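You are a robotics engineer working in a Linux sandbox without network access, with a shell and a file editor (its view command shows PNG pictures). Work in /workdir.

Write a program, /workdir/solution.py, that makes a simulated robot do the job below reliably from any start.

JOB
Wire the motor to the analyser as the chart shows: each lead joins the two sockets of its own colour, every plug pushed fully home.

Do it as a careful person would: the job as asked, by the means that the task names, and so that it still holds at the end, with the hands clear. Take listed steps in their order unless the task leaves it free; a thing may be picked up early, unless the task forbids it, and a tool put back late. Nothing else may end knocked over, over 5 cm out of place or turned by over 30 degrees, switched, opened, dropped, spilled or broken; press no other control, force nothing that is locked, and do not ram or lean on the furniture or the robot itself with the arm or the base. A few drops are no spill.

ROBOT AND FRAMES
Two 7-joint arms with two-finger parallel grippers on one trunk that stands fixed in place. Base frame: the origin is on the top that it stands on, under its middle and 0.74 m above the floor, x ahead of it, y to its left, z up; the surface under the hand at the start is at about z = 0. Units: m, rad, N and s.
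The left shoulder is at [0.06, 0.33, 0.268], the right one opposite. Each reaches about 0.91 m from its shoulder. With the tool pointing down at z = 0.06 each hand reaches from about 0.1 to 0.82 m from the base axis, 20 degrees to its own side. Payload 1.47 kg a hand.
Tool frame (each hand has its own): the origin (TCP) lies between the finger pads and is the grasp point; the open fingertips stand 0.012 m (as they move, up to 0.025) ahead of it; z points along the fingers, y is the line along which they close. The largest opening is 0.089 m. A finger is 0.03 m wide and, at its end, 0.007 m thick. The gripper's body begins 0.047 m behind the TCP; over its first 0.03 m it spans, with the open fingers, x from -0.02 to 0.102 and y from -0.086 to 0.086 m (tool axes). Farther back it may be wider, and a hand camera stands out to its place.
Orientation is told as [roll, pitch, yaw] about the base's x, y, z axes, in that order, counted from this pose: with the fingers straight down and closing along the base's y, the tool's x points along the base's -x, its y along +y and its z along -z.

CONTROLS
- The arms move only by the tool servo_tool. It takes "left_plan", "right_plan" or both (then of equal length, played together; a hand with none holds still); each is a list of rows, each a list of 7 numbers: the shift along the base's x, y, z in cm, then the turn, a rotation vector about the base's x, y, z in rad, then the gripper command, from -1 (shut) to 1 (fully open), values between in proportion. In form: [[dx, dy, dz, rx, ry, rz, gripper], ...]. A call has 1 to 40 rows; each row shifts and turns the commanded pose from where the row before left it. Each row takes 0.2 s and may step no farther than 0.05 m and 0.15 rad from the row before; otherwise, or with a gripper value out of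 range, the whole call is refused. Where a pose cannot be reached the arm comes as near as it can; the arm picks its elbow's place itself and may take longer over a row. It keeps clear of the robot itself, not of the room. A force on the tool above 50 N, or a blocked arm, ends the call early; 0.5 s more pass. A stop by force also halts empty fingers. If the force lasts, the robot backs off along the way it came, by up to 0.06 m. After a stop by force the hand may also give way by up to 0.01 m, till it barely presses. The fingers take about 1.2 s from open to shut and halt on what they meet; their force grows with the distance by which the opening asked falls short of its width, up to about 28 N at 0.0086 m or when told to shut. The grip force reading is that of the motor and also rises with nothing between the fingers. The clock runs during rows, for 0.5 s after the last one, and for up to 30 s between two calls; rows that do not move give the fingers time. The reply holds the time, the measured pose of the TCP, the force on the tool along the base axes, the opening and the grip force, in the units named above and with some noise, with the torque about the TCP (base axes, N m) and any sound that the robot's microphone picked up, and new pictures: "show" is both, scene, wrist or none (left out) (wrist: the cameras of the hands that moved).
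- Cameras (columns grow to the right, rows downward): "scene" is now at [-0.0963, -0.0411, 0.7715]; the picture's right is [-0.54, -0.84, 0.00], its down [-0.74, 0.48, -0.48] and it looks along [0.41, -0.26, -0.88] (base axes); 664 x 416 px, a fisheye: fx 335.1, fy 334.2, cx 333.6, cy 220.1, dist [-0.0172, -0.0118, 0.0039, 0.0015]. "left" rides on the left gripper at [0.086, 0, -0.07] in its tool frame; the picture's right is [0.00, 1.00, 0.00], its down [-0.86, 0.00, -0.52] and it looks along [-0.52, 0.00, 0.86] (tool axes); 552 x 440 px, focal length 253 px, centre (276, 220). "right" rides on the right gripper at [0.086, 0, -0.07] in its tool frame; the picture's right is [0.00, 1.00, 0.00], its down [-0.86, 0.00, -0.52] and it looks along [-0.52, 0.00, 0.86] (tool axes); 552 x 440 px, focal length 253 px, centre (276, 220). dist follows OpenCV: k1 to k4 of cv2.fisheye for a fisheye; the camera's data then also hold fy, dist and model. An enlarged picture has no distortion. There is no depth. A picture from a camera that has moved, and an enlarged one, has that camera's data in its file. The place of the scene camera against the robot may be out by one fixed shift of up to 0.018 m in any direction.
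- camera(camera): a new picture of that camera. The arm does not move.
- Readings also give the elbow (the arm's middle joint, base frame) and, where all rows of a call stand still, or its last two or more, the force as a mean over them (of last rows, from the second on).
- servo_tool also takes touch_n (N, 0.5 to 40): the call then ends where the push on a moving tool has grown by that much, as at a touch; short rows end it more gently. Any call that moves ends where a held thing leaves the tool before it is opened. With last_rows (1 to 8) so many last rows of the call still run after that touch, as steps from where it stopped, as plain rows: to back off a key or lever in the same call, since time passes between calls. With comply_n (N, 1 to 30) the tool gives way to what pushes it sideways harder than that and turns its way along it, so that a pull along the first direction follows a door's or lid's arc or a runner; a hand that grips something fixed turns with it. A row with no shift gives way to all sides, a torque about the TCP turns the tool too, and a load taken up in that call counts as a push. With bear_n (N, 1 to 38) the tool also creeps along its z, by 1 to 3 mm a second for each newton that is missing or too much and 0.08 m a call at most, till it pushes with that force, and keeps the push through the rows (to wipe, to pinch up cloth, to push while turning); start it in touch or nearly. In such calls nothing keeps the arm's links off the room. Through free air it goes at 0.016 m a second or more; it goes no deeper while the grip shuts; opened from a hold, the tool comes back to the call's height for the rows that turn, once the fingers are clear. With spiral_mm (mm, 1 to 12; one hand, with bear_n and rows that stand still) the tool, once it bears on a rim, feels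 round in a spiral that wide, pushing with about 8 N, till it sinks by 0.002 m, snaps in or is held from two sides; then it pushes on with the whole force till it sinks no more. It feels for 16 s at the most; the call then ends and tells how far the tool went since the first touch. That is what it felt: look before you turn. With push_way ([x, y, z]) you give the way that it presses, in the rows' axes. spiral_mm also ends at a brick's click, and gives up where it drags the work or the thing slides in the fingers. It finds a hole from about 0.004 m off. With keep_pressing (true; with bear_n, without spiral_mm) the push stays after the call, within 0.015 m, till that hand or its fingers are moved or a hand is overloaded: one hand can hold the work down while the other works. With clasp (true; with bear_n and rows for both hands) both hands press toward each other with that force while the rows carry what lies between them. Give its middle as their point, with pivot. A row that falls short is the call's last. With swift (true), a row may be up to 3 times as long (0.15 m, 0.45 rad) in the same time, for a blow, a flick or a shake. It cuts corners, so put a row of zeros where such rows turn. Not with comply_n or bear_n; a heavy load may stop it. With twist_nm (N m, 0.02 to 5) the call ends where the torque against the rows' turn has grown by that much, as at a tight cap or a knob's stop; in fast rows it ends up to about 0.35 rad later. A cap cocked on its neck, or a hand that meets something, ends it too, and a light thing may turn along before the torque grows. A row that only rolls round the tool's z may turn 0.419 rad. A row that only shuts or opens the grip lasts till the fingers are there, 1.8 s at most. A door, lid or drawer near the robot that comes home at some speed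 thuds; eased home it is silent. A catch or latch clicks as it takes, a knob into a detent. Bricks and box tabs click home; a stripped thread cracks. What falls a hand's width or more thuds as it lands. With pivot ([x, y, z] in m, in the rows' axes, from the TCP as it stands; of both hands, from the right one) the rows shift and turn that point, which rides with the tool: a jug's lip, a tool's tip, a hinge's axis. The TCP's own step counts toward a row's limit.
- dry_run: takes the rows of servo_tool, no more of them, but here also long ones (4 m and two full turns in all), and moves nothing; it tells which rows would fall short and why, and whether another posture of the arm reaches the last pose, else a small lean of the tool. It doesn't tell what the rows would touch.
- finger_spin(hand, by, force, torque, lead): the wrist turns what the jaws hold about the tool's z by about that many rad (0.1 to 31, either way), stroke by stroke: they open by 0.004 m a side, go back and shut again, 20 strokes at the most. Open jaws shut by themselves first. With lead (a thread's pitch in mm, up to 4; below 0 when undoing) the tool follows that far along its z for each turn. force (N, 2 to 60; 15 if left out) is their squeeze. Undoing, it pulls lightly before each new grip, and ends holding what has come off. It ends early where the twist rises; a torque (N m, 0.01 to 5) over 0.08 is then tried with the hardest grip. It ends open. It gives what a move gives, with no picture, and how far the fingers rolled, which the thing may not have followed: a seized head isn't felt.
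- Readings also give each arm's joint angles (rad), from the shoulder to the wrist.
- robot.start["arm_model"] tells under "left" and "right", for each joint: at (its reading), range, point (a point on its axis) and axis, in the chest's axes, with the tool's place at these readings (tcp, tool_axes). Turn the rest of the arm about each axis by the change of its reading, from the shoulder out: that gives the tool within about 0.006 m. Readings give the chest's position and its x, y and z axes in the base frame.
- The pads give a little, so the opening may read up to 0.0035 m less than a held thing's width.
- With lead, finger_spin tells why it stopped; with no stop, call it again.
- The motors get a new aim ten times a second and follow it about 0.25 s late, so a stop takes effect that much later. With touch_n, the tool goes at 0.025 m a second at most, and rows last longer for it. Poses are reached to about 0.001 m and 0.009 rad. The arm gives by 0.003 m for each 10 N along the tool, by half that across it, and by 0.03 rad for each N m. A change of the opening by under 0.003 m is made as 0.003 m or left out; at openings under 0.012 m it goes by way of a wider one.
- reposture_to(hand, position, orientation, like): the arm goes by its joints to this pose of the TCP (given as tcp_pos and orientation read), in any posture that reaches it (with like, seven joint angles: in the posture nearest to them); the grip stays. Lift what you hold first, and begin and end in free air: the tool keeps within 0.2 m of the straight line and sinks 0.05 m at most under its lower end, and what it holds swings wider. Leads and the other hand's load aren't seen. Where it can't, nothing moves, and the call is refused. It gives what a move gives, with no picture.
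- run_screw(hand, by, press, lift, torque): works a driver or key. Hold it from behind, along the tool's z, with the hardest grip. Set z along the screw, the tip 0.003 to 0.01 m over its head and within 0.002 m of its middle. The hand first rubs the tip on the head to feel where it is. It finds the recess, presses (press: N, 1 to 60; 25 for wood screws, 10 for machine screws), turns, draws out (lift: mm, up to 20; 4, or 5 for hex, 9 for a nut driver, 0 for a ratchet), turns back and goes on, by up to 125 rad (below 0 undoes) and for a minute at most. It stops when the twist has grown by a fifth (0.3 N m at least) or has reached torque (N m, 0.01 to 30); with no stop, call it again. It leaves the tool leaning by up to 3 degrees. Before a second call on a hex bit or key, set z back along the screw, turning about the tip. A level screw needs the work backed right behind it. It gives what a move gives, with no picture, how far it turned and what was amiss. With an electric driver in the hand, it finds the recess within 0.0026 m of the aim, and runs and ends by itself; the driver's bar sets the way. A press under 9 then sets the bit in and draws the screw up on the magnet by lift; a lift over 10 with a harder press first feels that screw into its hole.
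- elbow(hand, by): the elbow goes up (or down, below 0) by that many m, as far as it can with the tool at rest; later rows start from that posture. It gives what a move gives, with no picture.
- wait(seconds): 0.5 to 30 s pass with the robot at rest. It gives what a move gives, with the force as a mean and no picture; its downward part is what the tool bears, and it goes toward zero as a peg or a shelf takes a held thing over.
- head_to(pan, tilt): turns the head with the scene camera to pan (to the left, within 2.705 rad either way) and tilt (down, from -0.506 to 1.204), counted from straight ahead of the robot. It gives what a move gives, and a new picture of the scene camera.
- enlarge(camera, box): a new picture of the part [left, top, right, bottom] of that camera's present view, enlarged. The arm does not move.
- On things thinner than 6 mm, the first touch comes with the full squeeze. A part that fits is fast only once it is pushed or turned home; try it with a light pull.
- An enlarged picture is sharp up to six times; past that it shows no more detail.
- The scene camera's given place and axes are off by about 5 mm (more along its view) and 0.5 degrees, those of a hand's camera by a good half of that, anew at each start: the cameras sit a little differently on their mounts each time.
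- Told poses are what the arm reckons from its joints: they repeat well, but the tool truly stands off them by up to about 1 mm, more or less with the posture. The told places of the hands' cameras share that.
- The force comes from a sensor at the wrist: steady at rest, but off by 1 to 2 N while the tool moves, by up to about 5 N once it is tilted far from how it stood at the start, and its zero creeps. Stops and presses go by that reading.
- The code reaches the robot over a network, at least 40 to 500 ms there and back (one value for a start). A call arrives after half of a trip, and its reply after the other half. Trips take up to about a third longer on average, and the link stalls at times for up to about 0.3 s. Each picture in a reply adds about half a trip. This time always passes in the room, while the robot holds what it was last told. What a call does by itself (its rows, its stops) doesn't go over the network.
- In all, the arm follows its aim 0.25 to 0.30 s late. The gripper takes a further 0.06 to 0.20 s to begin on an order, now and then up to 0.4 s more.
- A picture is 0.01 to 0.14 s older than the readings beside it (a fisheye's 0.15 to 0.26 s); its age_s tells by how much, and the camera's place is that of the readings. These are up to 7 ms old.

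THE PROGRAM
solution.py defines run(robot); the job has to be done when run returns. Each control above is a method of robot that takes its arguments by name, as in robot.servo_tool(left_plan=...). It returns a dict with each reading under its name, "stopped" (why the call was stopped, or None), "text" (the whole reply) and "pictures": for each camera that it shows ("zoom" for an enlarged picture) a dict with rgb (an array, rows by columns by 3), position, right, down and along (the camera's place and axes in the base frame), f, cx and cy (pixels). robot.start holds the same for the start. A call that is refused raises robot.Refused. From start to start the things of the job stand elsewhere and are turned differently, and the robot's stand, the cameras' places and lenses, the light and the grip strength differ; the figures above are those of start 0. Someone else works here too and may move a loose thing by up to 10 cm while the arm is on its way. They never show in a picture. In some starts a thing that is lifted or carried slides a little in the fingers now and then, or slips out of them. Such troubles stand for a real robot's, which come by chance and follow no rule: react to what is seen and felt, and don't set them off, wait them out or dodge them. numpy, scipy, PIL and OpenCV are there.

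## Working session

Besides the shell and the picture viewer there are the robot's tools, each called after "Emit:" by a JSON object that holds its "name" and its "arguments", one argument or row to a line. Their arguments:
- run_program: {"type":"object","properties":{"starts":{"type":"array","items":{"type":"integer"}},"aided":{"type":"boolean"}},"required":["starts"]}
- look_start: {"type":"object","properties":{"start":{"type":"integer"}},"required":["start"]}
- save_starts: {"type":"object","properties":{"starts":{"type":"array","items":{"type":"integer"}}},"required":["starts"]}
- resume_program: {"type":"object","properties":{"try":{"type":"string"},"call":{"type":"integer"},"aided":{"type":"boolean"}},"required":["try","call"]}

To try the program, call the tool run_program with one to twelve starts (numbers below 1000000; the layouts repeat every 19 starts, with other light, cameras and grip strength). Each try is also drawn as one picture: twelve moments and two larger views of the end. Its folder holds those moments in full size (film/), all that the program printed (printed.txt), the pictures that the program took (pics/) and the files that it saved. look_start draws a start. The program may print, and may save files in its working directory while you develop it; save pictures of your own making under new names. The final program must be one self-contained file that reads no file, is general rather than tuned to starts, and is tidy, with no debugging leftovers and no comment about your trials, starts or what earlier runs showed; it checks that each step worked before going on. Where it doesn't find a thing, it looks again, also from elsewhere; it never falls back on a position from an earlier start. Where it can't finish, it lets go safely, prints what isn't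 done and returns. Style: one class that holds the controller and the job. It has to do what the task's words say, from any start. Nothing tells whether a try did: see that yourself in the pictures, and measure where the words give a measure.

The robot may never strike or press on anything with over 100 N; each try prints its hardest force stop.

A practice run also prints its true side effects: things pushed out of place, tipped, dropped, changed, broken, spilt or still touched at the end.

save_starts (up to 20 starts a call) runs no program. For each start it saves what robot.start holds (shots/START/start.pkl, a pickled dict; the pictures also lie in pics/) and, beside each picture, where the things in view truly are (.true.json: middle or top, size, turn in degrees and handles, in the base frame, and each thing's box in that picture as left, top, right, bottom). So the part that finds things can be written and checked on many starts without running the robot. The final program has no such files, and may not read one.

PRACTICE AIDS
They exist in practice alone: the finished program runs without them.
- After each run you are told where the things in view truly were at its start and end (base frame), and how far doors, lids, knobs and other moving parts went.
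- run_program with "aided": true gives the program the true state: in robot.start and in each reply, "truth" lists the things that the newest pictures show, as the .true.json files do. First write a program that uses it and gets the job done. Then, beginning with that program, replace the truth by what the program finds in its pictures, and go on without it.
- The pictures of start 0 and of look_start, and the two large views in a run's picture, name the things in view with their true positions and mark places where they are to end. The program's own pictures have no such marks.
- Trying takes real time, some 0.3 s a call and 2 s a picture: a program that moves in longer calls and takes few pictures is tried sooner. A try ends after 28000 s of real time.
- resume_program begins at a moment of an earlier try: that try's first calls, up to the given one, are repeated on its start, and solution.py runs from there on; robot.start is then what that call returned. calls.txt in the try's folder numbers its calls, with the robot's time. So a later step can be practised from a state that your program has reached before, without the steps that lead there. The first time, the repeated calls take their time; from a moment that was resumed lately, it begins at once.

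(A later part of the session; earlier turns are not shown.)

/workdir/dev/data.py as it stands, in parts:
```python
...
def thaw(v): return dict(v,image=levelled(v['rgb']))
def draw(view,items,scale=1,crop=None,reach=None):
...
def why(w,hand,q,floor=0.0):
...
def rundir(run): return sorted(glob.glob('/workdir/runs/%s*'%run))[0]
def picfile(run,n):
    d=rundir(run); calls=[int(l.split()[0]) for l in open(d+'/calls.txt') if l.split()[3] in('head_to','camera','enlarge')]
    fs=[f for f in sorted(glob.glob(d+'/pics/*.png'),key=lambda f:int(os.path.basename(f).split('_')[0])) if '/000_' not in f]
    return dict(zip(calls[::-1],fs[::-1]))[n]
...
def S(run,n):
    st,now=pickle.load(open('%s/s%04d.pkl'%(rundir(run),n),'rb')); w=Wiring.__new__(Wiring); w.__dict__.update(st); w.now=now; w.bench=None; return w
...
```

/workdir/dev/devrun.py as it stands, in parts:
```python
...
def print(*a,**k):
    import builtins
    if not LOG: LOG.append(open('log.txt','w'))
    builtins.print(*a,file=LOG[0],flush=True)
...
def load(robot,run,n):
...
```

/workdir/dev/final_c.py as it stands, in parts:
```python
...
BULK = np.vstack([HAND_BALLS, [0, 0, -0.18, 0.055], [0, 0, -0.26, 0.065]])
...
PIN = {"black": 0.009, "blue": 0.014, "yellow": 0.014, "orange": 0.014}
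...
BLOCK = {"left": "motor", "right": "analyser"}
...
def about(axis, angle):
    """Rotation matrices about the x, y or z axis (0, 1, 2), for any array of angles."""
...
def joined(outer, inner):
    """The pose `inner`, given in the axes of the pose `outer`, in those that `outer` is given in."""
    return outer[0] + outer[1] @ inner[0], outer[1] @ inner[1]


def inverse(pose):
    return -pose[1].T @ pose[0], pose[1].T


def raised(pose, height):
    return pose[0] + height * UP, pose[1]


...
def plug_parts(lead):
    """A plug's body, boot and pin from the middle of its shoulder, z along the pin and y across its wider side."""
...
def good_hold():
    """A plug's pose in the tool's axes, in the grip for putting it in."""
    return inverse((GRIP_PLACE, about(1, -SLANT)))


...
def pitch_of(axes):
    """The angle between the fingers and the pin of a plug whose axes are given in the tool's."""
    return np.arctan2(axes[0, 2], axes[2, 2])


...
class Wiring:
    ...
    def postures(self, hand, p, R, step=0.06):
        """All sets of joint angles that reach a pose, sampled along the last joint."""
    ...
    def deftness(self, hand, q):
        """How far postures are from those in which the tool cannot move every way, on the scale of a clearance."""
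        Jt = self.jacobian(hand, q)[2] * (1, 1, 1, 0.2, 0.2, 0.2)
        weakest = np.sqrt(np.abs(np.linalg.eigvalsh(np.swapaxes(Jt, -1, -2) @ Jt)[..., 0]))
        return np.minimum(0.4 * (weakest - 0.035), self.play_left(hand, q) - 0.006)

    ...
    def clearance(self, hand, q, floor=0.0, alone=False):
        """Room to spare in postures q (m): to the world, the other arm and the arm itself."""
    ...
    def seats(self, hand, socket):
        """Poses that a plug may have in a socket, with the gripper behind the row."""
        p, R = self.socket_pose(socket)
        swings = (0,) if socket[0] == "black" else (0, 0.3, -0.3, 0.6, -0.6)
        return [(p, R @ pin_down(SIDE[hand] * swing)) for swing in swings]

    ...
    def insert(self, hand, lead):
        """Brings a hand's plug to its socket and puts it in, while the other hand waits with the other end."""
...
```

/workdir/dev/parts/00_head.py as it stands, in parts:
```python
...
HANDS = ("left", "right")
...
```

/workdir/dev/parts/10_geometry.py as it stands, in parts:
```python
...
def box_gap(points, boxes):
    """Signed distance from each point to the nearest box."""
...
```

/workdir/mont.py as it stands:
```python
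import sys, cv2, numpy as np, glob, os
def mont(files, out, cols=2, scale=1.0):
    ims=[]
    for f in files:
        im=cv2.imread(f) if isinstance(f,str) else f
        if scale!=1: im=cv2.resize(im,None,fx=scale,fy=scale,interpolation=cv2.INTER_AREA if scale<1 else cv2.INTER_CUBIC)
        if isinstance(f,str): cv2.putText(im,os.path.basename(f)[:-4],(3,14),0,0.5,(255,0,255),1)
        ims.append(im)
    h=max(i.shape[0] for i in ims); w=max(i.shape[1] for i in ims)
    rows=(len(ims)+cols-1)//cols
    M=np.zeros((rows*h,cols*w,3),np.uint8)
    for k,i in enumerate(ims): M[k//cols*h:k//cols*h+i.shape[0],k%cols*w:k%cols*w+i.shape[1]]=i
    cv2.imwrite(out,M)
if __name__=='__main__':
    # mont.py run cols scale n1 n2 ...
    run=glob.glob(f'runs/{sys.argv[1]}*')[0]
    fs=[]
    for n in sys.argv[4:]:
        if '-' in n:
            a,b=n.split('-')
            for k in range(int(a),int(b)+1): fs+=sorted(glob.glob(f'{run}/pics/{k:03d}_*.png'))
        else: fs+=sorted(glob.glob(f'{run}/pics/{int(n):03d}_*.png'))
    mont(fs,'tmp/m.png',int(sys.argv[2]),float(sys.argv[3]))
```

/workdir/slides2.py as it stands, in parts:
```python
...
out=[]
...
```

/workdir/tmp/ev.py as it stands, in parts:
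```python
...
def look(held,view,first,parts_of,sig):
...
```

```bash
cd /workdir; sed -n 1,140p dev/devrun.py | cut -c1-220; python3 - <<'EOF'
import glob,json,os,numpy as np
for n in (162,172,183):
    j=json.load(open('runs/076_start1065/pics/%03d_zoom.json'%n)); print(n,j['position'],j['along'])
EOF
python3 mont.py 076_start1065 3 1 162 172 183
```

```text
"Wraps the job with logging; never part of the final program."
import sys,pickle,time,os,glob,traceback,json
import job
from job import *
np.set_printoptions(precision=4,suppress=True,linewidth=200)
LOG=[]
def print(*a,**k):
    import builtins
    if not LOG: LOG.append(open('log.txt','w'))
    builtins.print(*a,file=LOG[0],flush=True)
job.print=lambda *a:None
class Proxy:
    def __init__(s,r,n=0): s.r=r; s.n=n; s.start=r.start; s.Refused=r.Refused; s.truth=None; s.last=r.start
    def __getattr__(s,k):
        f=getattr(s.r,k)
        def g(**a):
            try: o=f(**a)
            except s.Refused as e:
                print('   #%d refused %s %s'%(s.n,k,e),{k:(np.round(v,3).tolist() if k!='hand' else v) for k,v in a.items() if 'plan' not in k},[s.last[h+'_joint angles'] for h in HANDS]); raise
            s.n+=1
            if k=='reposture_to' and np.abs(np.subtract(o[a['hand']+'_joint angles'],a['like'])).max()>0.2: print('   #%d STRAYED'%s.n,np.round(a['like'],2),o[a['hand']+'_joint angles'])
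            if 'left_joint angles' in o:
                s.last=o; open('joints.txt','a').write('%d %s %s\n'%(s.n,k,json.dumps([o[h+x] for h in HANDS for x in ('_joint angles','_tcp_pos','_ft_force','_width')])))
            if o.get('truth'): s.truth=o['truth']
            if o.get('stopped') and 'as much as' not in o['stopped']: print('   #%d stop: %s'%(s.n,o['stopped'][:110]))
            h=[l for l in o['text'].split('\n') if 'heard' in l]
            if h: print('   #%d %s'%(s.n,h))
            return o
        return g
def ps(pose):
    p,R=pose; return '[%.4f %.4f %.4f] h%.0f t%.1f r%.0f'%(*p,np.degrees(heading(R[:,2])),np.degrees(-np.arcsin(R[2,2])),np.degrees(heading(plug_axes(R[:,2]).T@R[:,0])))
def hs(h): return '[%.1f %.1f %.1f] b%.1f'%(*(h[0]@h[1]*1000),np.degrees(np.arctan2(h[1][0,2],h[1][2,2])))
class Dev(Wiring):
    def say(s,*a): print('#%d t%.0f'%(s.robot.n,s.now['t']),*a,flush=True)
    def true(s,lead,pose):
        T=[t for t in (s.robot.truth or []) if 'plug' in t['name'] and t['name'].startswith(lead.replace('black','sensor'))]
        if not T: return ''
        c=pose[0]-pose[1][:,2]*(0.0125 if lead=='black' else 0.01); t=min(T,key=lambda t:np.linalg.norm(c-t['centre']))
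        return '| err %s true yaw%.0f tilt%.0f'%(((c-t['centre'])*1000).round(1),t['yaw']+90,90-t['tilt'])
    def as_view(s,camera,picture):
        v=super().as_view(camera,picture); v['n']=getattr(s.robot,'n',0)
        pickle.dump(dict({k:x for k,x in v.items() if k not in('image','rgb')},truth=s.robot.truth),open('v%04d.pkl'%v['n'],'wb')); return v
    def dump(s,tag):
        st={k:v for k,v in s.__dict__.items() if k not in('robot','now','last_view','troubles','shs')}
        st['loose']={k:[(p,dict(v,image=None,rgb=None)) for p,v in L] for k,L in s.loose.items()}
        st['last_view']={k:dict(v,image=np.zeros(v['image'].shape,np.uint8),rgb=None) for k,v in s.last_view.items()}
        pickle.dump((st,{k:v for k,v in s.now.items() if k!='pictures'}),open('s%04d.pkl'%s.robot.n,'wb')); s.say('==',tag)
    def calibrate(s,h): r=super().calibrate(h); s.say('cal',h,s.mount_error[h],s.rig[0],np.round(SH[-1],2)); return r
    def rake(s,h,way): super().rake(h,way); s.say('RAKED'); s.zoom(h,s.pose(h)[0]-0.04*UP,0.15)
    def attempt(s,step,*a):
        def f(*a):
            try: step(*a)
            except s.troubles as e:
                s.say('FAIL',type(e).__name__[:3],e,[f.name+':%d'%f.lineno for f in traceback.extract_tb(e.__traceback__) if 'job.py' in f.filename]); s.see('scene'); raise
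        return super().attempt(f,*a)
    def take_stock(s,*a):
        s.now=s.robot.wait(seconds=0.5); s.dump('')
        t=time.process_time(); r=super().take_stock(*a); s.say('stock',' '.join('%s%d%s'%(k[:3],len(v),'c'*bool(len(v)==2 and s.is_covered(k))) for k,v in s.loose.items()),'%.1fs'%(time.process_time()-t))
        if s.plugged:
            for y in (0.08,-0.08): s.zoom('scene',s.rig[0]+s.rig[1]@(ROW,y,FACE+0.02),0.15)
        if s.robot.n>=LIMIT[0] or len(s.plugged)>=LIMIT[1]: raise KeyboardInterrupt
    def advance(s,lead):
        if sum(s.setbacks.values())>LIMIT[2]: raise KeyboardInterrupt
        s.now=s.robot.wait(seconds=0.5); s.dump(lead); s.see('scene'); super().advance(lead)
    def pick_up(s,lead): super().pick_up(lead); s.say('PICKED',lead,np.round(s.tried[-1][1],2),[(h,g.width) for h,g in s.grips.items() if g])
    def catch(s,holder,lead):
        super().catch(holder,lead); h=OTHER[holder]; g=s.grips[h]; s.zoom(h,s.pose(h)[0]-0.02*UP,0.12); s.say('CAUGHT',h,'w%.4f'%g.width,hs(g.held),s.true(lead,joined(s.pose(h),g.held)))
    def tip_out(s,hand): super().tip_out(hand); s.say('TIPPED',hand,s.pose(hand)[1][:,2]); s.see('scene')
    def turning(s,h,a,b,**k):
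        if sys._getframe(1).f_code.co_name=='present': s.say('turning %.2f -> %.2f'%(a,b))
        return super().turning(h,a,b,**k)
    def close_in(s,hand,lead,plug,tool):
        r=super().close_in(hand,lead,plug,tool); P=joined(s.pose(hand),r); s.say('close',((P[0]-plug[0])*1000).round(1),np.round(SH[-1],2),'flat%.2f'%np.linalg.norm(turn_between(tool[1],s.pose(hand)[1])),s.true(lead,P));
    def swing_elbow(s,h,*a): q=s.joints(h); super().swing_elbow(h,*a); s.say('SWUNG',h,q.round(2),s.joints(h).round(2))
    def tuck(s,hand): super().tuck(hand); s.say('TUCKED',hand); s.see(hand)
    def put_down(s,lead): super().put_down(lead); s.say('PUT DOWN'); s.see('scene')
    def hand_over(s,hand): super().hand_over(hand); s.say('HANDED',hand)
    def unplug(s,hand,lead): super().unplug(hand,lead); s.say('UNPLUGGED',hand)
    def hanging_plug(s,hand,lead,swing):
        r=super().hanging_plug(hand,lead,swing)
        if r is None: s.say('hanging NONE',np.round(max(s.shs,key=sum,default=[]),2)); return
        s.say('hanging',((r[0]-CATCH_PLACE)*1000).round(),'tilt%.0f'%np.degrees(np.arccos(-r[1][2,2])),'to%.0f'%np.degrees(heading(r[1][:,2])),'x%.0f'%(np.degrees(heading(r[1][:,0]))%180),np.round(max(s.shs,key=sum),2),s
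    shs=[]
    def guesses(s,*a): s.shs=[]; return super().guesses(*a)
    def measure(s,*a,**k): r=super().measure(*a,**k); s.sh=np.round(r[1],2); s.shs=s.shs+[r[1]]; return r
    def spot(s,views,lead,*a): r=super().spot(views,lead,*a); s.say('spot',r and ps(r),s.sh,r and s.true(lead,r)); return r
    def glide(s,hand,*poses,**o):
        try: return super().glide(hand,*poses,**o)
        except RuntimeError as e:
            if 'not free' in str(e):
                import data; s.say('  blocked',data.whyway(s,hand,s.joints(hand),[s.pose(hand),*poses]),s.joints(hand).round(2))
            raise
    def look_at_socket(s,hand,grip,socket,rig,**a):
        r=super().look_at_socket(hand,grip,socket,rig,**a); P=joined(s.pose(hand),grip.held); tip=P[0]+PIN[socket[0]]*P[1][:,2]
        hole=s.socket_pose(socket,r[0])[0]; way=hole+r[1]*(tip-hole)[2]/r[1][2]-tip
        s.say('look',hs(grip.held),s.true(socket[0],P)[1:],'z%.1f'%((tip[2]-FACE)*1000),'way',(way@r[0][1]*1000)[:2].round(1),'blind',((s.socket_pose(socket)[0]-tip)@r[0][1]*1000)[:2].round(1),np.round(SH[-3]+SH[-2]+SH[-
    def press(s,hand,idle,most):
        s.plog=[]; r=super().press(hand,idle,most); z0=s.plog[0][0]
        if most>6: s.say('  press',most,s.snapped,'z0 %.1f'%z0,' '.join('%.1f:%.0f,%.0f,%.0f'%(z-z0,*(f-idle)) for z,f in s.plog)); s.plog=None; return r
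    def peck(s,hand,place,depth):
        r=super().peck(hand,place,depth); s.say('peck',((s.pose(hand)[0]-place[0])*1000).round(1)); return r
    plog=None
    def play(s,hand,rows,**o):
        r=super().play(hand,rows,**o)
        if s.plog is not None: s.plog.append((s.pose(hand)[0][2]*1000,s.force(hand)))
        if r and o.get('touch_n',0) not in (0,5): s.say('  touch',o['touch_n'],s.pose(hand)[0],s.force(hand))
        return r
    def gap_under(s,view,rig,socket):
        r=super().gap_under(view,rig,socket); s.gl.append('%s %s(%.2f)'%(socket[0][:3],r if r is None else '%.1f'%(r*1000),SH[-1][0])); return r
    def inspect(s,hand): s.gl=[]; super().inspect(hand); s.say('GAPS',hand,*s.gl)
    def push_home(s,hand,grip,socket,seat,idle):
        super().push_home(hand,grip,socket,seat,idle); s.zoom(hand,seat[0]+0.02*UP,0.12); s.say('IN',socket,s.true(socket[0],seat))
SH=[]
_fit=job.fit
def fit2(*a,**k): r=_fit(*a,**k); SH.append([float(x) for x in r[1]]); del SH[:-3]; return r
job.fit=fit2
LIMIT=[10**6,9,6]
def go(robot,resume=None,plugs=9,setbacks=5,lead=None):
    LIMIT[1:]=plugs,setbacks
    try:
        if resume:
            w=load(robot,*resume); w.now=robot.start; w.setbacks=dict.fromkeys(LEADS,0); w.survey=lambda:None
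            w.dump=lambda tag,d=w.dump:(w.__dict__.pop('survey',0),w.__dict__.pop('dump',0),d(tag))
            if lead: w.wire(lead); w.survey=lambda:None; w.dump=lambda tag,d=w.dump:(w.__dict__.pop('survey',0),w.__dict__.pop('dump',0),d(tag))
        else: w=Dev(Proxy(robot))
        w.run()
    except KeyboardInterrupt:
        pass
    w.say('end',len(w.plugged),w.setbacks); w.see('scene')
def load(robot,run,n):
    f=max(f for f in glob.glob('/workdir/runs/%s*/s*.pkl'%run) if int(f[-8:-4])<=n)
    st,now=pickle.load(open(f,'rb'))
    w=Dev.__new__(Dev); w.__dict__.update(st); w.robot=Proxy(robot,n); w.now=robot.start; w.troubles=(RuntimeError,ValueError,cv2.error,robot.Refused)
    w.__dict__.setdefault('visits',[])
    for g in w.grips.values():
        if g: g.__dict__.setdefault('catches',0)
    if isinstance(w.plugged,list): w.plugged=dict.fromkeys(w.plugged,0.0)
    for h in HANDS:
        if w.width(h)<0.018: w.opening[h]=0.0
    return wTraceback (most recent call last):
  File "<stdin>", line 3, in <module>
FileNotFoundError: [Errno 2] No such file or directory: 'runs/076_start1065/pics/162_zoom.json'
Traceback (most recent call last):
  File "/workdir/mont.py", line 23, in <module>
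    mont(fs,'tmp/m.png',int(sys.argv[2]),float(sys.argv[3]))
    ~~~~^^^^^^^^^^^^^^^^^^^^^^^^^^^^^^^^^^^^^^^^^^^^^^^^^^^^
  File "/workdir/mont.py", line 9, in mont
    h=max(i.shape[0] for i in ims); w=max(i.shape[1] for i in ims)
ValueError: max() iterable argument is empty
```

View /workdir/tmp/m.png

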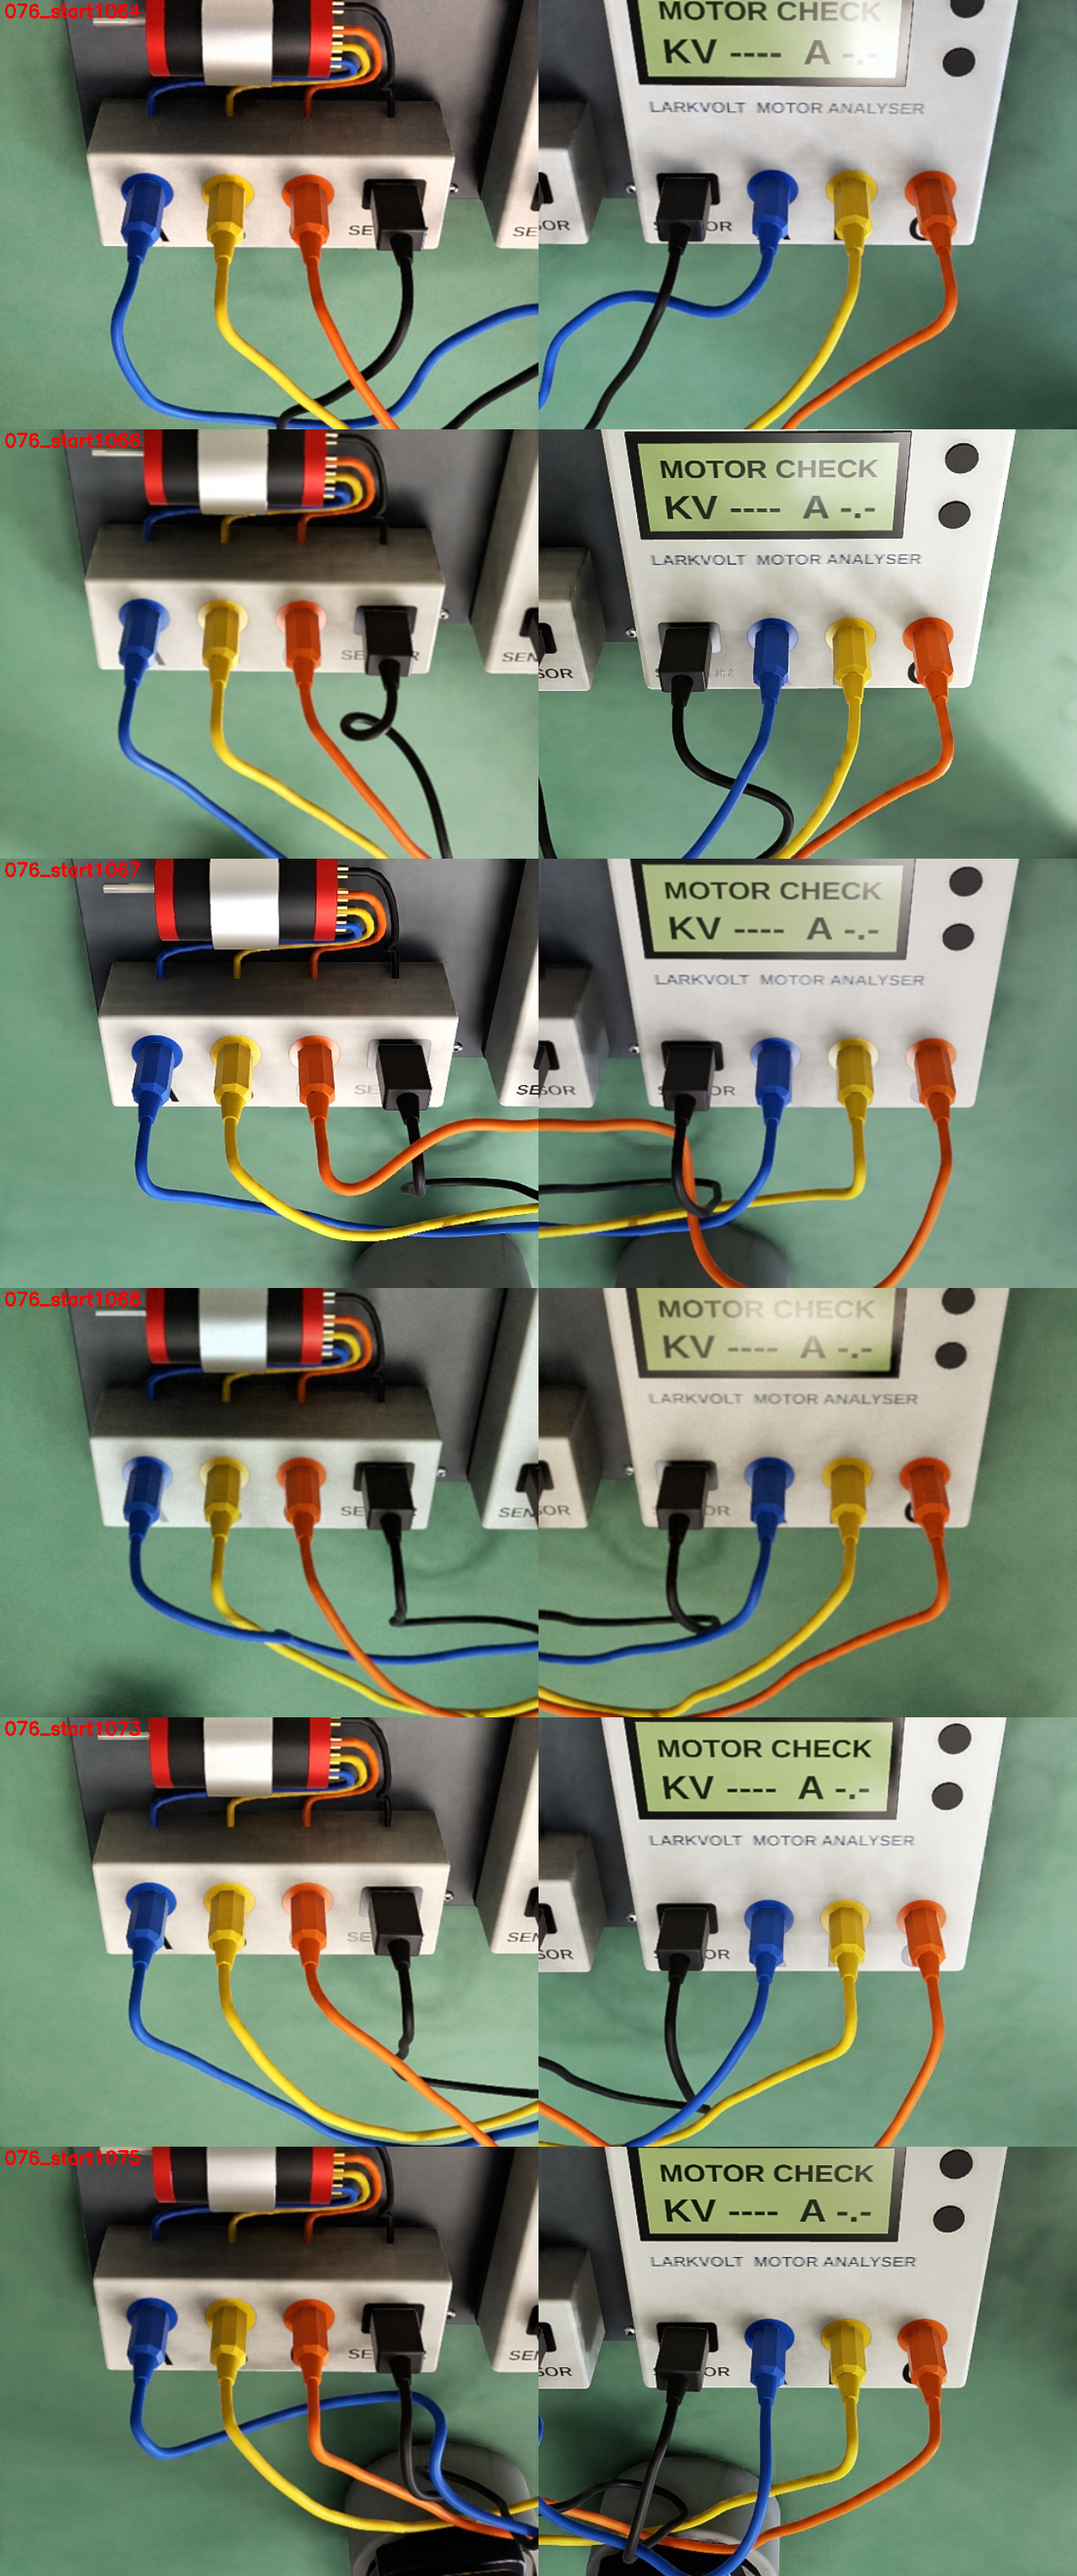

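```bash
cd /workdir; cat > tmp/r65.py <<'EOF'
import sys; sys.path.insert(0,'/workdir/tmp')
from ev import *
ims=[]
for n in (162,172,183):
    f=picfile('076_start1065',n); v=thaw(load(f,'left')); R=v['mount']
    held=good_hold()
    for k in range(3): sh,held=look(held,v,True,[[full,(boot,'black'),pin],[front]],.12)
    print(n,f,v['position'],v['tcp'],'tool pitch %.0f'%np.degrees(np.arctan2(-R[2,0],-R[2,2])),'est %.0f'%np.degrees(pitch_of(held[1])),held[0]@held[1],sh)
    ims.append(draw(v,[(plug_parts('black'),joined((v['tcp'],v['mount']),held))],1.0))
mont(ims,'tmp/m.png',3)
EOF
python3 tmp/r65.py; grep -n "not free" -B3 -A3 runs/067_start1007/printed.txt runs/068_start1019/printed.txt runs/068_start1023/printed.txt | cut -c1-150 | head -40; grep -h "blocked" runs/0[67]*/log.txt | cut -c1-150 | tail -20
```

```text
162 /workdir/runs/076_start1065/pics/195_zoom.png [ 0.4236 -0.0085  0.1078] [ 0.3131 -0.0105  0.0994] tool pitch 35 est 49 [-0.0151  0.0016  0.0318] 1.030711610457573
172 /workdir/runs/076_start1065/pics/206_zoom.png [ 0.4152 -0.0098  0.069 ] [ 0.305  -0.0105  0.0816] tool pitch 46 est 38 [-0.0124  0.0015  0.034 ] 0.9004591460713252
183 /workdir/runs/076_start1065/pics/219_zoom.png [ 0.4257 -0.0085  0.0821] [ 0.3156 -0.0099  0.0949] tool pitch 46 est 49 [-0.0151  0.0016  0.0318] 0.9652222684305655
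runs/067_start1007/printed.txt:1:setback: the arm's way is not free
runs/067_start1007/printed.txt-2-setback: it found no way there; nothing moved
--
runs/068_start1019/printed.txt:1:setback: the arm's way is not free
runs/068_start1019/printed.txt:2:setback: the arm's way is not free
runs/068_start1019/printed.txt-3-setback: stopped in row 4 (right hand): the held thing left the tool; the commanded pose is now the measured one
runs/068_start1019/printed.txt-4-setback: the left hand or its lead is caught
--
runs/068_start1023/printed.txt:1:setback: the arm's way is not free
runs/068_start1023/printed.txt:2:setback: the arm's way is not free
#82 t172   blocked q1:-79@1.0 [ 2.56 -0.26 -1.34  1.18  3.06 -1.65 -0.47]
#716 t1518   blocked rig7:4@1.0 [ 0.87  0.04  0.22  2.57  0.4  -0.18 -0.32]
#721 t1525   blocked jump:55@0.5 [ 0.87  0.04  0.22  2.57  0.39 -0.18 -0.32]
#744 t1565   blocked rig7:4@1.0 [ 0.77  0.04  0.35  2.56  0.48 -0.18 -0.4 ]
#750 t1574   blocked jump:55@0.5 [ 0.8   0.05  0.32  2.56  0.48 -0.18 -0.39]
#109 t224   blocked chart7:47@0.6 [ 2.02 -0.15 -1.42  1.92 -0.08  1.33  0.72]
#179 t351   blocked jump:19@0.8 [ 2.07 -0.41 -1.34  2.42  0.08  1.21  0.88]
#247 t429   blocked arm:12@0.0 [ 1.41  1.08 -0.49  0.73  0.78  1.48 -1.79]
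#255 t439   blocked arm:16@0.5 [ 1.19  1.09  0.14  0.49  0.22  1.56 -1.58]
#260 t442   blocked arm:16@0.5 [ 1.19  1.09  0.14  0.49  0.22  1.56 -1.58]
#265 t445   blocked arm:16@0.5 [ 1.19  1.09  0.14  0.49  0.22  1.56 -1.58]
#250 t442   blocked post3:14@0.1 [ 1.35  1.16 -0.67  0.42  0.95  1.69 -1.7 ]
#260 t451   blocked q4:-23@0.6 [ 1.21  1.21  0.09  0.27  0.26  1.67 -1.56]
#264 t454   blocked q4:-23@0.6 [ 1.21  1.21  0.09  0.27  0.26  1.67 -1.56]
#292 t497   blocked jump:-13@0.1 [ 1.23  1.13 -0.05  0.42  0.39  1.61 -1.6 ]
#297 t500   blocked jump:-13@0.1 [ 1.23  1.13 -0.05  0.42  0.39  1.61 -1.6 ]
#302 t504   blocked jump:-13@0.1 [ 1.23  1.13 -0.05  0.42  0.39  1.61 -1.6 ]
#82 t164   blocked q1:-80@1.0 [ 2.57 -0.28 -1.32  1.19  3.03 -1.65 -0.45]
```

View /workdir/tmp/m.png

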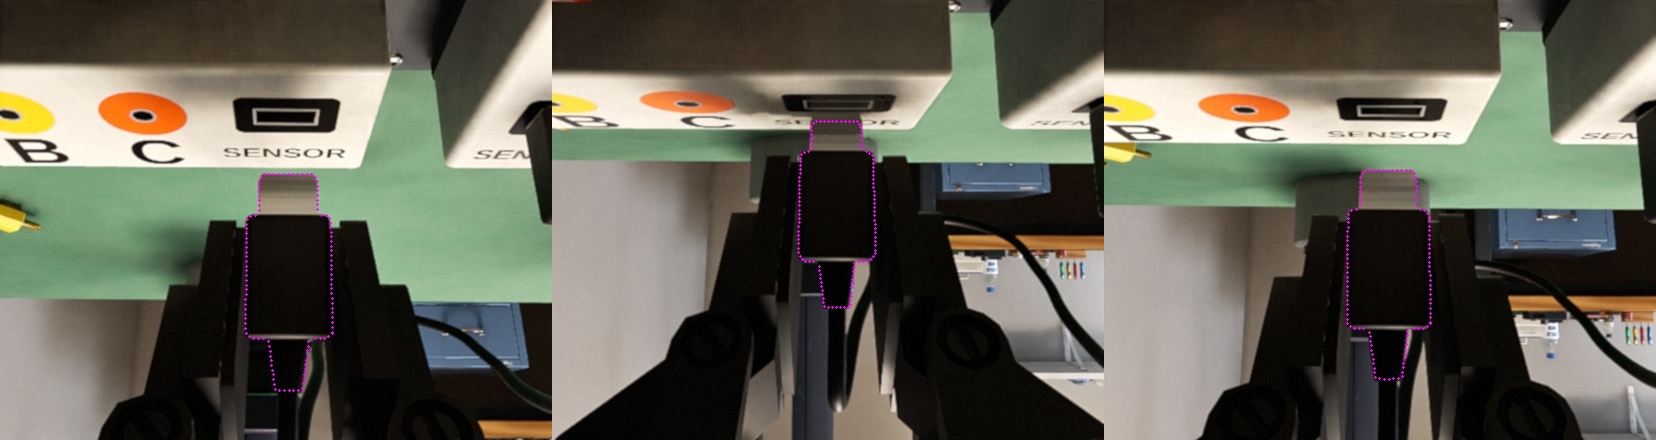

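```bash
cd /workdir; ls runs | grep -E "^07[24]" | head -3; cat > tmp/lim.py <<'EOF'
import sys; sys.path.insert(0,'/workdir/dev')
from data import *
d=rundir('074_start1044'); ns=sorted(int(f[-8:-4]) for f in glob.glob(d+'/s*.pkl')); print(ns)
w=S('074_start1044',203); w.plugged={}
for hand in HANDS:
  for lead in ('black','blue','yellow','orange'):
    seat=w.seats(hand,(lead,BLOCK[hand]))[0]; out=[]
    for b in (35,40,42,44,46,48,50,53):
        p,R=good_hold(); A=about(1,np.radians(b)); held=(p+R@(0,0,-0.018)+0.018*A[:,2],A)
        r=[]
        for gap in (PIN[lead],0):
            tool=raised(joined(seat,inverse(held)),gap)
            Q=w.postures(hand,*tool); c=w.clearance(hand,Q,alone=True); r.append('%.0f'%(c.max()*1000))
        out.append('%d:%s(%s)'%(b,'/'.join(r),why(w,hand,Q[c.argmax()])[0]))
    print(hand,lead,' '.join(out))
EOF
python3 tmp/lim.py; grep -n "HAND_BALLS" -A12 dev/parts/00_head.py | head -40
```

```text
072_start210
072_start211
072_start212
[20, 23, 34, 59, 74, 96, 203, 290]
left black 35:34/25(rig7) 40:27/22(rig7) 42:25/20(rig7) 44:22/19(rig7) 46:20/17(rig7) 48:19/15(rig7) 50:17/14(rig7) 53:12/9(chart6)
left blue 35:35/25(rig7) 40:28/19(rig7) 42:25/17(rig7) 44:22/15(rig7) 46:19/14(rig7) 48:17/13(rig7) 50:15/13(rig7) 53:13/10(chart6)
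left yellow 35:35/25(rig7) 40:28/19(rig7) 42:25/17(rig7) 44:22/15(q6) 46:19/14(q1) 48:17/13(rig7) 50:15/13(rig7) 53:13/10(chart6)
left orange 35:35/25(rig7) 40:28/19(rig7) 42:25/17(rig7) 44:22/15(rig7) 46:19/14(q3) 48:17/13(rig7) 50:15/13(rig7) 53:13/9(chart6)
right black 35:38/31(q5) 40:30/24(rig7) 42:27/22(q1) 44:24/19(q2) 46:22/17(rig7) 48:19/15(rig7) 50:17/14(rig7) 53:11/8(chart6)
right blue 35:43/31(rig7) 40:34/24(q2) 42:31/22(rig7) 44:28/19(rig7) 46:25/17(rig7) 48:22/15(rig7) 50:19/14(rig7) 53:12/7(q1)
right yellow 35:43/31(q1) 40:34/24(rig7) 42:31/22(rig7) 44:28/19(rig7) 46:25/17(q1) 48:22/15(q1) 50:19/14(rig7) 53:12/7(chart6)
right orange 35:43/31(rig7) 40:34/24(rig7) 42:31/22(q3) 44:28/19(rig7) 46:25/17(rig7) 48:22/15(rig7) 50:19/14(rig7) 53:15/12(rig7)
40:HAND_BALLS = np.array([
41-    [0, 0.018, -0.135, 0.039], [0, -0.018, -0.135, 0.039], [0, 0.022, -0.1, 0.036], [0, -0.022, -0.1, 0.036],
42-    [0, 0.024, -0.068, 0.033], [0, -0.024, -0.068, 0.033], [0, 0.05, -0.165, 0.012], [0, -0.05, -0.165, 0.012],
43-    [-0.046, 0, -0.095, 0.018], [-0.046, 0, -0.11, 0.018], [0.093, 0, -0.082, 0.021], [0.06, 0, -0.105, 0.014],
44-    [0, 0.055, -0.045, 0.014], [0, -0.055, -0.045, 0.014], [0, 0.03, -0.028, 0.016], [0, -0.03, -0.028, 0.016]])
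45:BULK = np.vstack([HAND_BALLS, [0, 0, -0.18, 0.055], [0, 0, -0.26, 0.065]])
46:BALL_LINK = np.r_[LINK_BALLS[:, 0].astype(int), np.full(len(HAND_BALLS), 7)]
47:BALL_RADIUS = np.r_[LINK_BALLS[:, 4], HAND_BALLS[:, 3]]
48-BALL_MARGIN = np.where(BALL_LINK < 7, 0.02, 0.006)
49-SELF_PAIRS = np.nonzero((BALL_LINK[:, None] <= 2) & (BALL_LINK[None, :] >= 5))
50-
51-# The gripper: the middles of the pads' round tip corners, and balls that fill a finger (y from its pad).
52-FULL_WIDTH = 0.0888
53-PAD_CORNERS = np.array([[-0.011, 0.0, 0.021], [0.011, 0.0, 0.021]])
54-FINGER_BALLS = np.array([[x, 0.0045, z, 0.0045] for x in (-0.011, 0, 0.011) for z in (0.021, 0.012, 0.002, -0.01)]
55-                        + [[0, 0.008, z, 0.009] for z in (0.003, -0.008)])
56-CAMERA_PLACE = np.array([0.086, 0.0, -0.07])
57-
```

```bash
cd /workdir; cat > tmp/lim.py <<'EOF'
import sys; sys.path.insert(0,'/workdir/dev')
from data import *
seen=set()
for d in sorted(glob.glob('runs/07[0-2]*')+glob.glob('runs/06[4-9]*'),reverse=True):
    lay=int(d.split('start')[1])%19; ns=sorted(int(f[-8:-4]) for f in glob.glob(d+'/s*.pkl'))
    if lay in seen or not ns: continue
    seen.add(lay); w=S(d[5:],ns[0]); w.plugged={}
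    for hand in HANDS:
      for lead in ('black',):
        seat=w.seats(hand,(lead,BLOCK[hand]))[0]; out=[]
        for b in (35,38,40,42,44,46,48,50):
            p,R=good_hold(); A=about(1,np.radians(b)); held=(p+R@(0,0,-0.018)+0.018*A[:,2],A)
            tool=raised(joined(seat,inverse(held)),0.004)
            Q=w.postures(hand,*tool); c=w.clearance(hand,Q,alone=True)
            out.append('%d:%.0f(%s)'%(b,c.max()*1000,why(w,hand,Q[c.argmax()])[0][:2]))
        print(lay,hand[0],' '.join(out))
EOF
python3 tmp/lim.py | sort -n
```

```text
0 l 35:29(ri) 38:26(ri) 40:24(ri) 42:22(ri) 44:20(ri) 46:14(ch) 48:5(ch) 50:-4(ch)
0 r 35:34(q6) 38:30(ri) 40:27(ri) 42:22(ch) 44:13(q3) 46:4(ch) 48:-5(ch) 50:-13(ch)
1 l 35:29(ri) 38:26(ch) 40:17(ch) 42:8(ch) 44:-1(ch) 46:-10(ch) 48:-19(ch) 50:-28(ch)
1 r 35:31(ch) 38:23(ch) 40:14(ch) 42:5(ch) 44:-4(ch) 46:-13(ch) 48:-22(ch) 50:-30(ch)
2 l 35:29(ri) 38:26(ri) 40:24(ri) 42:22(ri) 44:20(ri) 46:19(ri) 48:16(ch) 50:8(ch)
2 r 35:34(ri) 38:30(ri) 40:27(q1) 42:24(q1) 44:21(ri) 46:15(ch) 48:7(q3) 50:-2(ch)
3 l 35:29(q1) 38:26(ri) 40:24(ri) 42:22(ri) 44:20(ri) 46:19(ri) 48:17(ri) 50:15(ri)
3 r 35:34(ri) 38:30(ri) 40:27(ri) 42:24(q1) 44:21(ri) 46:19(ri) 48:17(ri) 50:15(ri)
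4 l 35:29(ri) 38:26(ri) 40:24(ri) 42:22(ri) 44:20(q2) 46:19(ri) 48:17(ri) 50:15(q2)
4 r 35:34(ri) 38:30(q6) 40:27(ri) 42:24(q6) 44:21(ri) 46:19(ri) 48:17(ri) 50:15(ri)
5 l 35:29(ri) 38:26(ri) 40:24(ri) 42:22(ri) 44:20(q3) 46:19(ri) 48:12(ch) 50:3(ch)
5 r 35:34(q5) 38:30(ri) 40:27(ri) 42:24(ri) 44:21(ri) 46:19(ri) 48:17(ri) 50:15(ri)
6 l 35:29(q6) 38:26(ri) 40:24(ri) 42:22(ri) 44:20(ri) 46:19(ri) 48:17(q5) 50:15(ri)
6 r 35:34(q2) 38:30(ri) 40:27(ri) 42:24(ri) 44:21(ri) 46:19(ri) 48:17(ri) 50:15(ri)
7 l 35:29(q1) 38:26(ri) 40:24(ri) 42:22(ri) 44:20(ri) 46:19(ri) 48:17(ri) 50:15(ri)
7 r 35:34(ri) 38:30(ri) 40:27(ri) 42:24(q1) 44:21(ri) 46:19(q3) 48:17(ri) 50:15(ri)
8 l 35:29(ri) 38:26(q1) 40:24(ri) 42:22(ri) 44:20(ri) 46:19(ri) 48:17(q1) 50:15(q3)
8 r 35:34(q5) 38:30(ri) 40:27(ri) 42:24(ri) 44:21(ri) 46:19(ri) 48:17(ri) 50:15(ri)
9 l 35:29(q3) 38:26(ri) 40:24(ri) 42:22(ri) 44:20(ri) 46:16(ch) 48:7(ch) 50:-1(ch)
9 r 35:34(ri) 38:30(ri) 40:27(ri) 42:24(ri) 44:17(ch) 46:8(ch) 48:-1(ch) 50:-9(ch)
10 l 35:29(ri) 38:26(ri) 40:24(ri) 42:22(q3) 44:20(q6) 46:19(ri) 48:17(q3) 50:15(ri)
10 r 35:34(ri) 38:30(q5) 40:27(q5) 42:24(ri) 44:21(ri) 46:19(ri) 48:17(ri) 50:15(ri)
11 l 35:29(ar) 38:26(ar) 40:24(ar) 42:22(ar) 44:20(ar) 46:19(ar) 48:17(ar) 50:15(ar)
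11 r 35:34(ri) 38:30(ri) 40:27(ri) 42:24(q3) 44:21(ri) 46:19(ri) 48:17(ri) 50:15(q1)
12 l 35:29(q2) 38:26(ri) 40:24(ri) 42:22(ri) 44:20(ri) 46:19(ri) 48:17(ri) 50:15(ri)
12 r 35:34(ri) 38:30(ri) 40:27(ri) 42:24(q2) 44:21(ri) 46:19(ri) 48:17(ri) 50:15(ri)
13 l 35:29(ri) 38:26(q2) 40:24(q1) 42:22(ri) 44:20(ri) 46:19(ri) 48:17(ri) 50:10(ch)
13 r 35:34(q3) 38:30(ri) 40:27(ri) 42:24(ri) 44:21(ri) 46:13(ch) 48:5(ch) 50:-3(ch)
14 l 35:29(q3) 38:26(ri) 40:24(ri) 42:22(q3) 44:20(q6) 46:19(ri) 48:17(ri) 50:15(ri)
14 r 35:34(ri) 38:30(ri) 40:27(q2) 42:24(ri) 44:21(ri) 46:19(ri) 48:17(q2) 50:15(ri)
15 l 35:29(ri) 38:26(ri) 40:24(ri) 42:18(ch) 44:10(ch) 46:1(ch) 48:-7(ch) 50:-16(ch)
15 r 35:34(ri) 38:30(ri) 40:27(ri) 42:24(ri) 44:21(ri) 46:17(ch) 48:9(ch) 50:0(ch)
16 l 35:29(q6) 38:26(ri) 40:24(ri) 42:22(ri) 44:20(ri) 46:19(ri) 48:17(ri) 50:10(ch)
16 r 35:34(q1) 38:30(q3) 40:27(ri) 42:24(ri) 44:21(q1) 46:19(ri) 48:17(ri) 50:15(ri)
17 l 35:29(ri) 38:26(q1) 40:24(ri) 42:22(ri) 44:20(ri) 46:19(ri) 48:17(ri) 50:15(q1)
17 r 35:34(q5) 38:30(ri) 40:27(q3) 42:24(q1) 44:21(ri) 46:19(ri) 48:17(ri) 50:15(ri)
18 l 35:29(ri) 38:26(ri) 40:24(ri) 42:22(q3) 44:20(ri) 46:19(ri) 48:17(ri) 50:15(ri)
18 r 35:34(q3) 38:30(q5) 40:27(q1) 42:24(ri) 44:21(ri) 46:19(ri) 48:17(ri) 50:15(ri)
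```

```bash
cd /workdir; grep -n "def pitched" -A6 dev/parts/10_geometry.py; cat > tmp/lim2.py <<'EOF'
import sys; sys.path.insert(0,'/workdir/dev')
from data import *
seen=set(); A_=[]
for d in sorted(glob.glob('runs/07[0-2]*')+glob.glob('runs/06[4-9]*'),reverse=True):
    lay=int(d.split('start')[1])%19; ns=sorted(int(f[-8:-4]) for f in glob.glob(d+'/s*.pkl'))
    if lay in seen or not ns or lay not in (0,1,2,9,15): continue
    seen.add(lay); w=S(d[5:],ns[0]); w.plugged={}
    for hand in HANDS:
      for lead in ('black','orange'):
        seat=w.seats(hand,(lead,BLOCK[hand]))[0]; out=[]
        for b in (35,38,40,42,44,46,48,50):
            p,R=good_hold(); A=about(1,np.radians(b)); held=(p+R@(0,0,-0.018)+0.018*A[:,2],A)
            tool=raised(joined(seat,inverse(held)),0.004)
            Q=w.postures(hand,*tool); Q=Q[w.deftness(hand,Q)>0]; c=w.clearance(hand,Q,alone=True)
            bulk=(box_gap(tool[0]+BULK[:,:3]@tool[1].T,w.room)-BULK[:,3]).min()
            out.append('%d:%.0f/%.0f|%.0f'%(b,c.max()*1000,np.percentile(c,75)*1000,bulk*1000))
        print(lay,hand[0],lead[:3],' '.join(out))
EOF
python3 tmp/lim2.py | sort -n
```

```text
52:def pitched(pose, angle, pivot):
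53-    """A pose turned about the line through a pivot that runs along its own y."""
54-    return swivelled(pose, angle * pose[1][:, 1], pivot)
55-
56-
57-def between(start, end, part):
58-    return start[0] + part * (end[0] - start[0]), turned(part * turn_between(start[1], end[1])) @ start[1]
0 l bla 35:29/29|63 38:26/26|51 40:24/24|42 42:22/22|33 44:20/20|24 46:14/14|16 48:5/5|7 50:-4/-4|-1
0 l ora 35:28/28|68 38:24/24|56 40:21/21|47 42:19/19|38 44:17/17|29 46:15/15|20 48:10/10|12 50:1/1|3
0 r bla 35:34/34|53 38:30/30|41 40:27/27|32 42:22/22|23 44:13/13|15 46:4/4|6 48:-5/-5|-3 50:-13/-13|-11
0 r ora 35:33/33|39 38:26/26|28 40:17/17|19 42:8/8|10 44:-1/-1|1 46:-10/-10|-8 48:-19/-19|-16 50:-27/-27|-25
1 l bla 35:29/29|40 38:26/26|28 40:17/17|18 42:8/8|9 44:-1/-1|0 46:-10/-10|-8 48:-19/-19|-17 50:-28/-28|-25
1 l ora 35:28/28|41 38:24/24|29 40:18/18|20 42:9/9|11 44:-0/-0|2 46:-9/-9|-7 48:-18/-18|-16 50:-26/-26|-24
1 r bla 35:31/31|37 38:23/23|25 40:14/14|16 42:5/5|7 44:-4/-4|-2 46:-13/-13|-11 48:-22/-22|-20 50:-30/-30|-28
1 r ora 35:27/27|33 38:19/19|21 40:10/10|12 42:1/1|3 44:-8/-8|-6 46:-17/-17|-15 48:-26/-26|-24 50:-34/-34|-32
2 l bla 35:29/29|74 38:26/26|62 40:24/24|53 42:22/22|44 44:20/20|35 46:19/19|27 48:16/16|18 50:8/8|10
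2 l ora 35:28/28|79 38:24/24|67 40:21/21|58 42:19/19|49 44:17/17|40 46:15/15|31 48:14/14|23 50:12/12|14
2 r bla 35:34/34|64 38:30/30|53 40:27/27|44 42:24/24|35 44:21/21|26 46:15/15|17 48:7/7|9 50:-2/-2|0
2 r ora 35:34/34|51 38:30/30|39 40:27/27|30 42:19/19|21 44:11/11|12 46:2/2|4 48:-7/-7|-5 50:-15/-15|-13
9 l bla 35:29/29|65 38:26/26|54 40:24/24|44 42:22/22|35 44:20/20|27 46:16/16|18 48:7/7|9 50:-1/-1|1
9 l ora 35:28/28|69 38:24/24|57 40:21/21|48 42:19/19|39 44:17/17|30 46:15/15|22 48:11/11|13 50:3/3|5
9 r bla 35:34/34|57 38:30/30|46 40:27/27|37 42:24/24|28 44:17/17|19 46:8/8|10 48:-1/-1|1 50:-9/-9|-7
9 r ora 35:34/34|46 38:30/30|35 40:24/24|26 42:15/15|17 44:6/6|8 46:-3/-3|-1 48:-12/-12|-10 50:-20/-20|-18
15 l bla 35:29/29|49 38:26/26|38 40:24/22|29 42:18/18|20 44:10/10|12 46:1/1|3 48:-7/-7|-5 50:-16/-16|-14
15 l ora 35:28/28|41 38:24/24|30 40:19/19|21 42:10/10|12 44:2/2|3 46:-7/-7|-5 48:-16/-16|-14 50:-24/-24|-22
15 r bla 35:34/34|65 38:30/30|54 40:27/27|45 42:24/24|36 44:21/21|28 46:17/17|19 48:9/9|11 50:0/0|2
15 r ora 35:34/34|88 38:30/30|77 40:27/27|68 42:24/24|59 44:21/21|50 46:19/19|42 48:17/17|33 50:15/15|25
```

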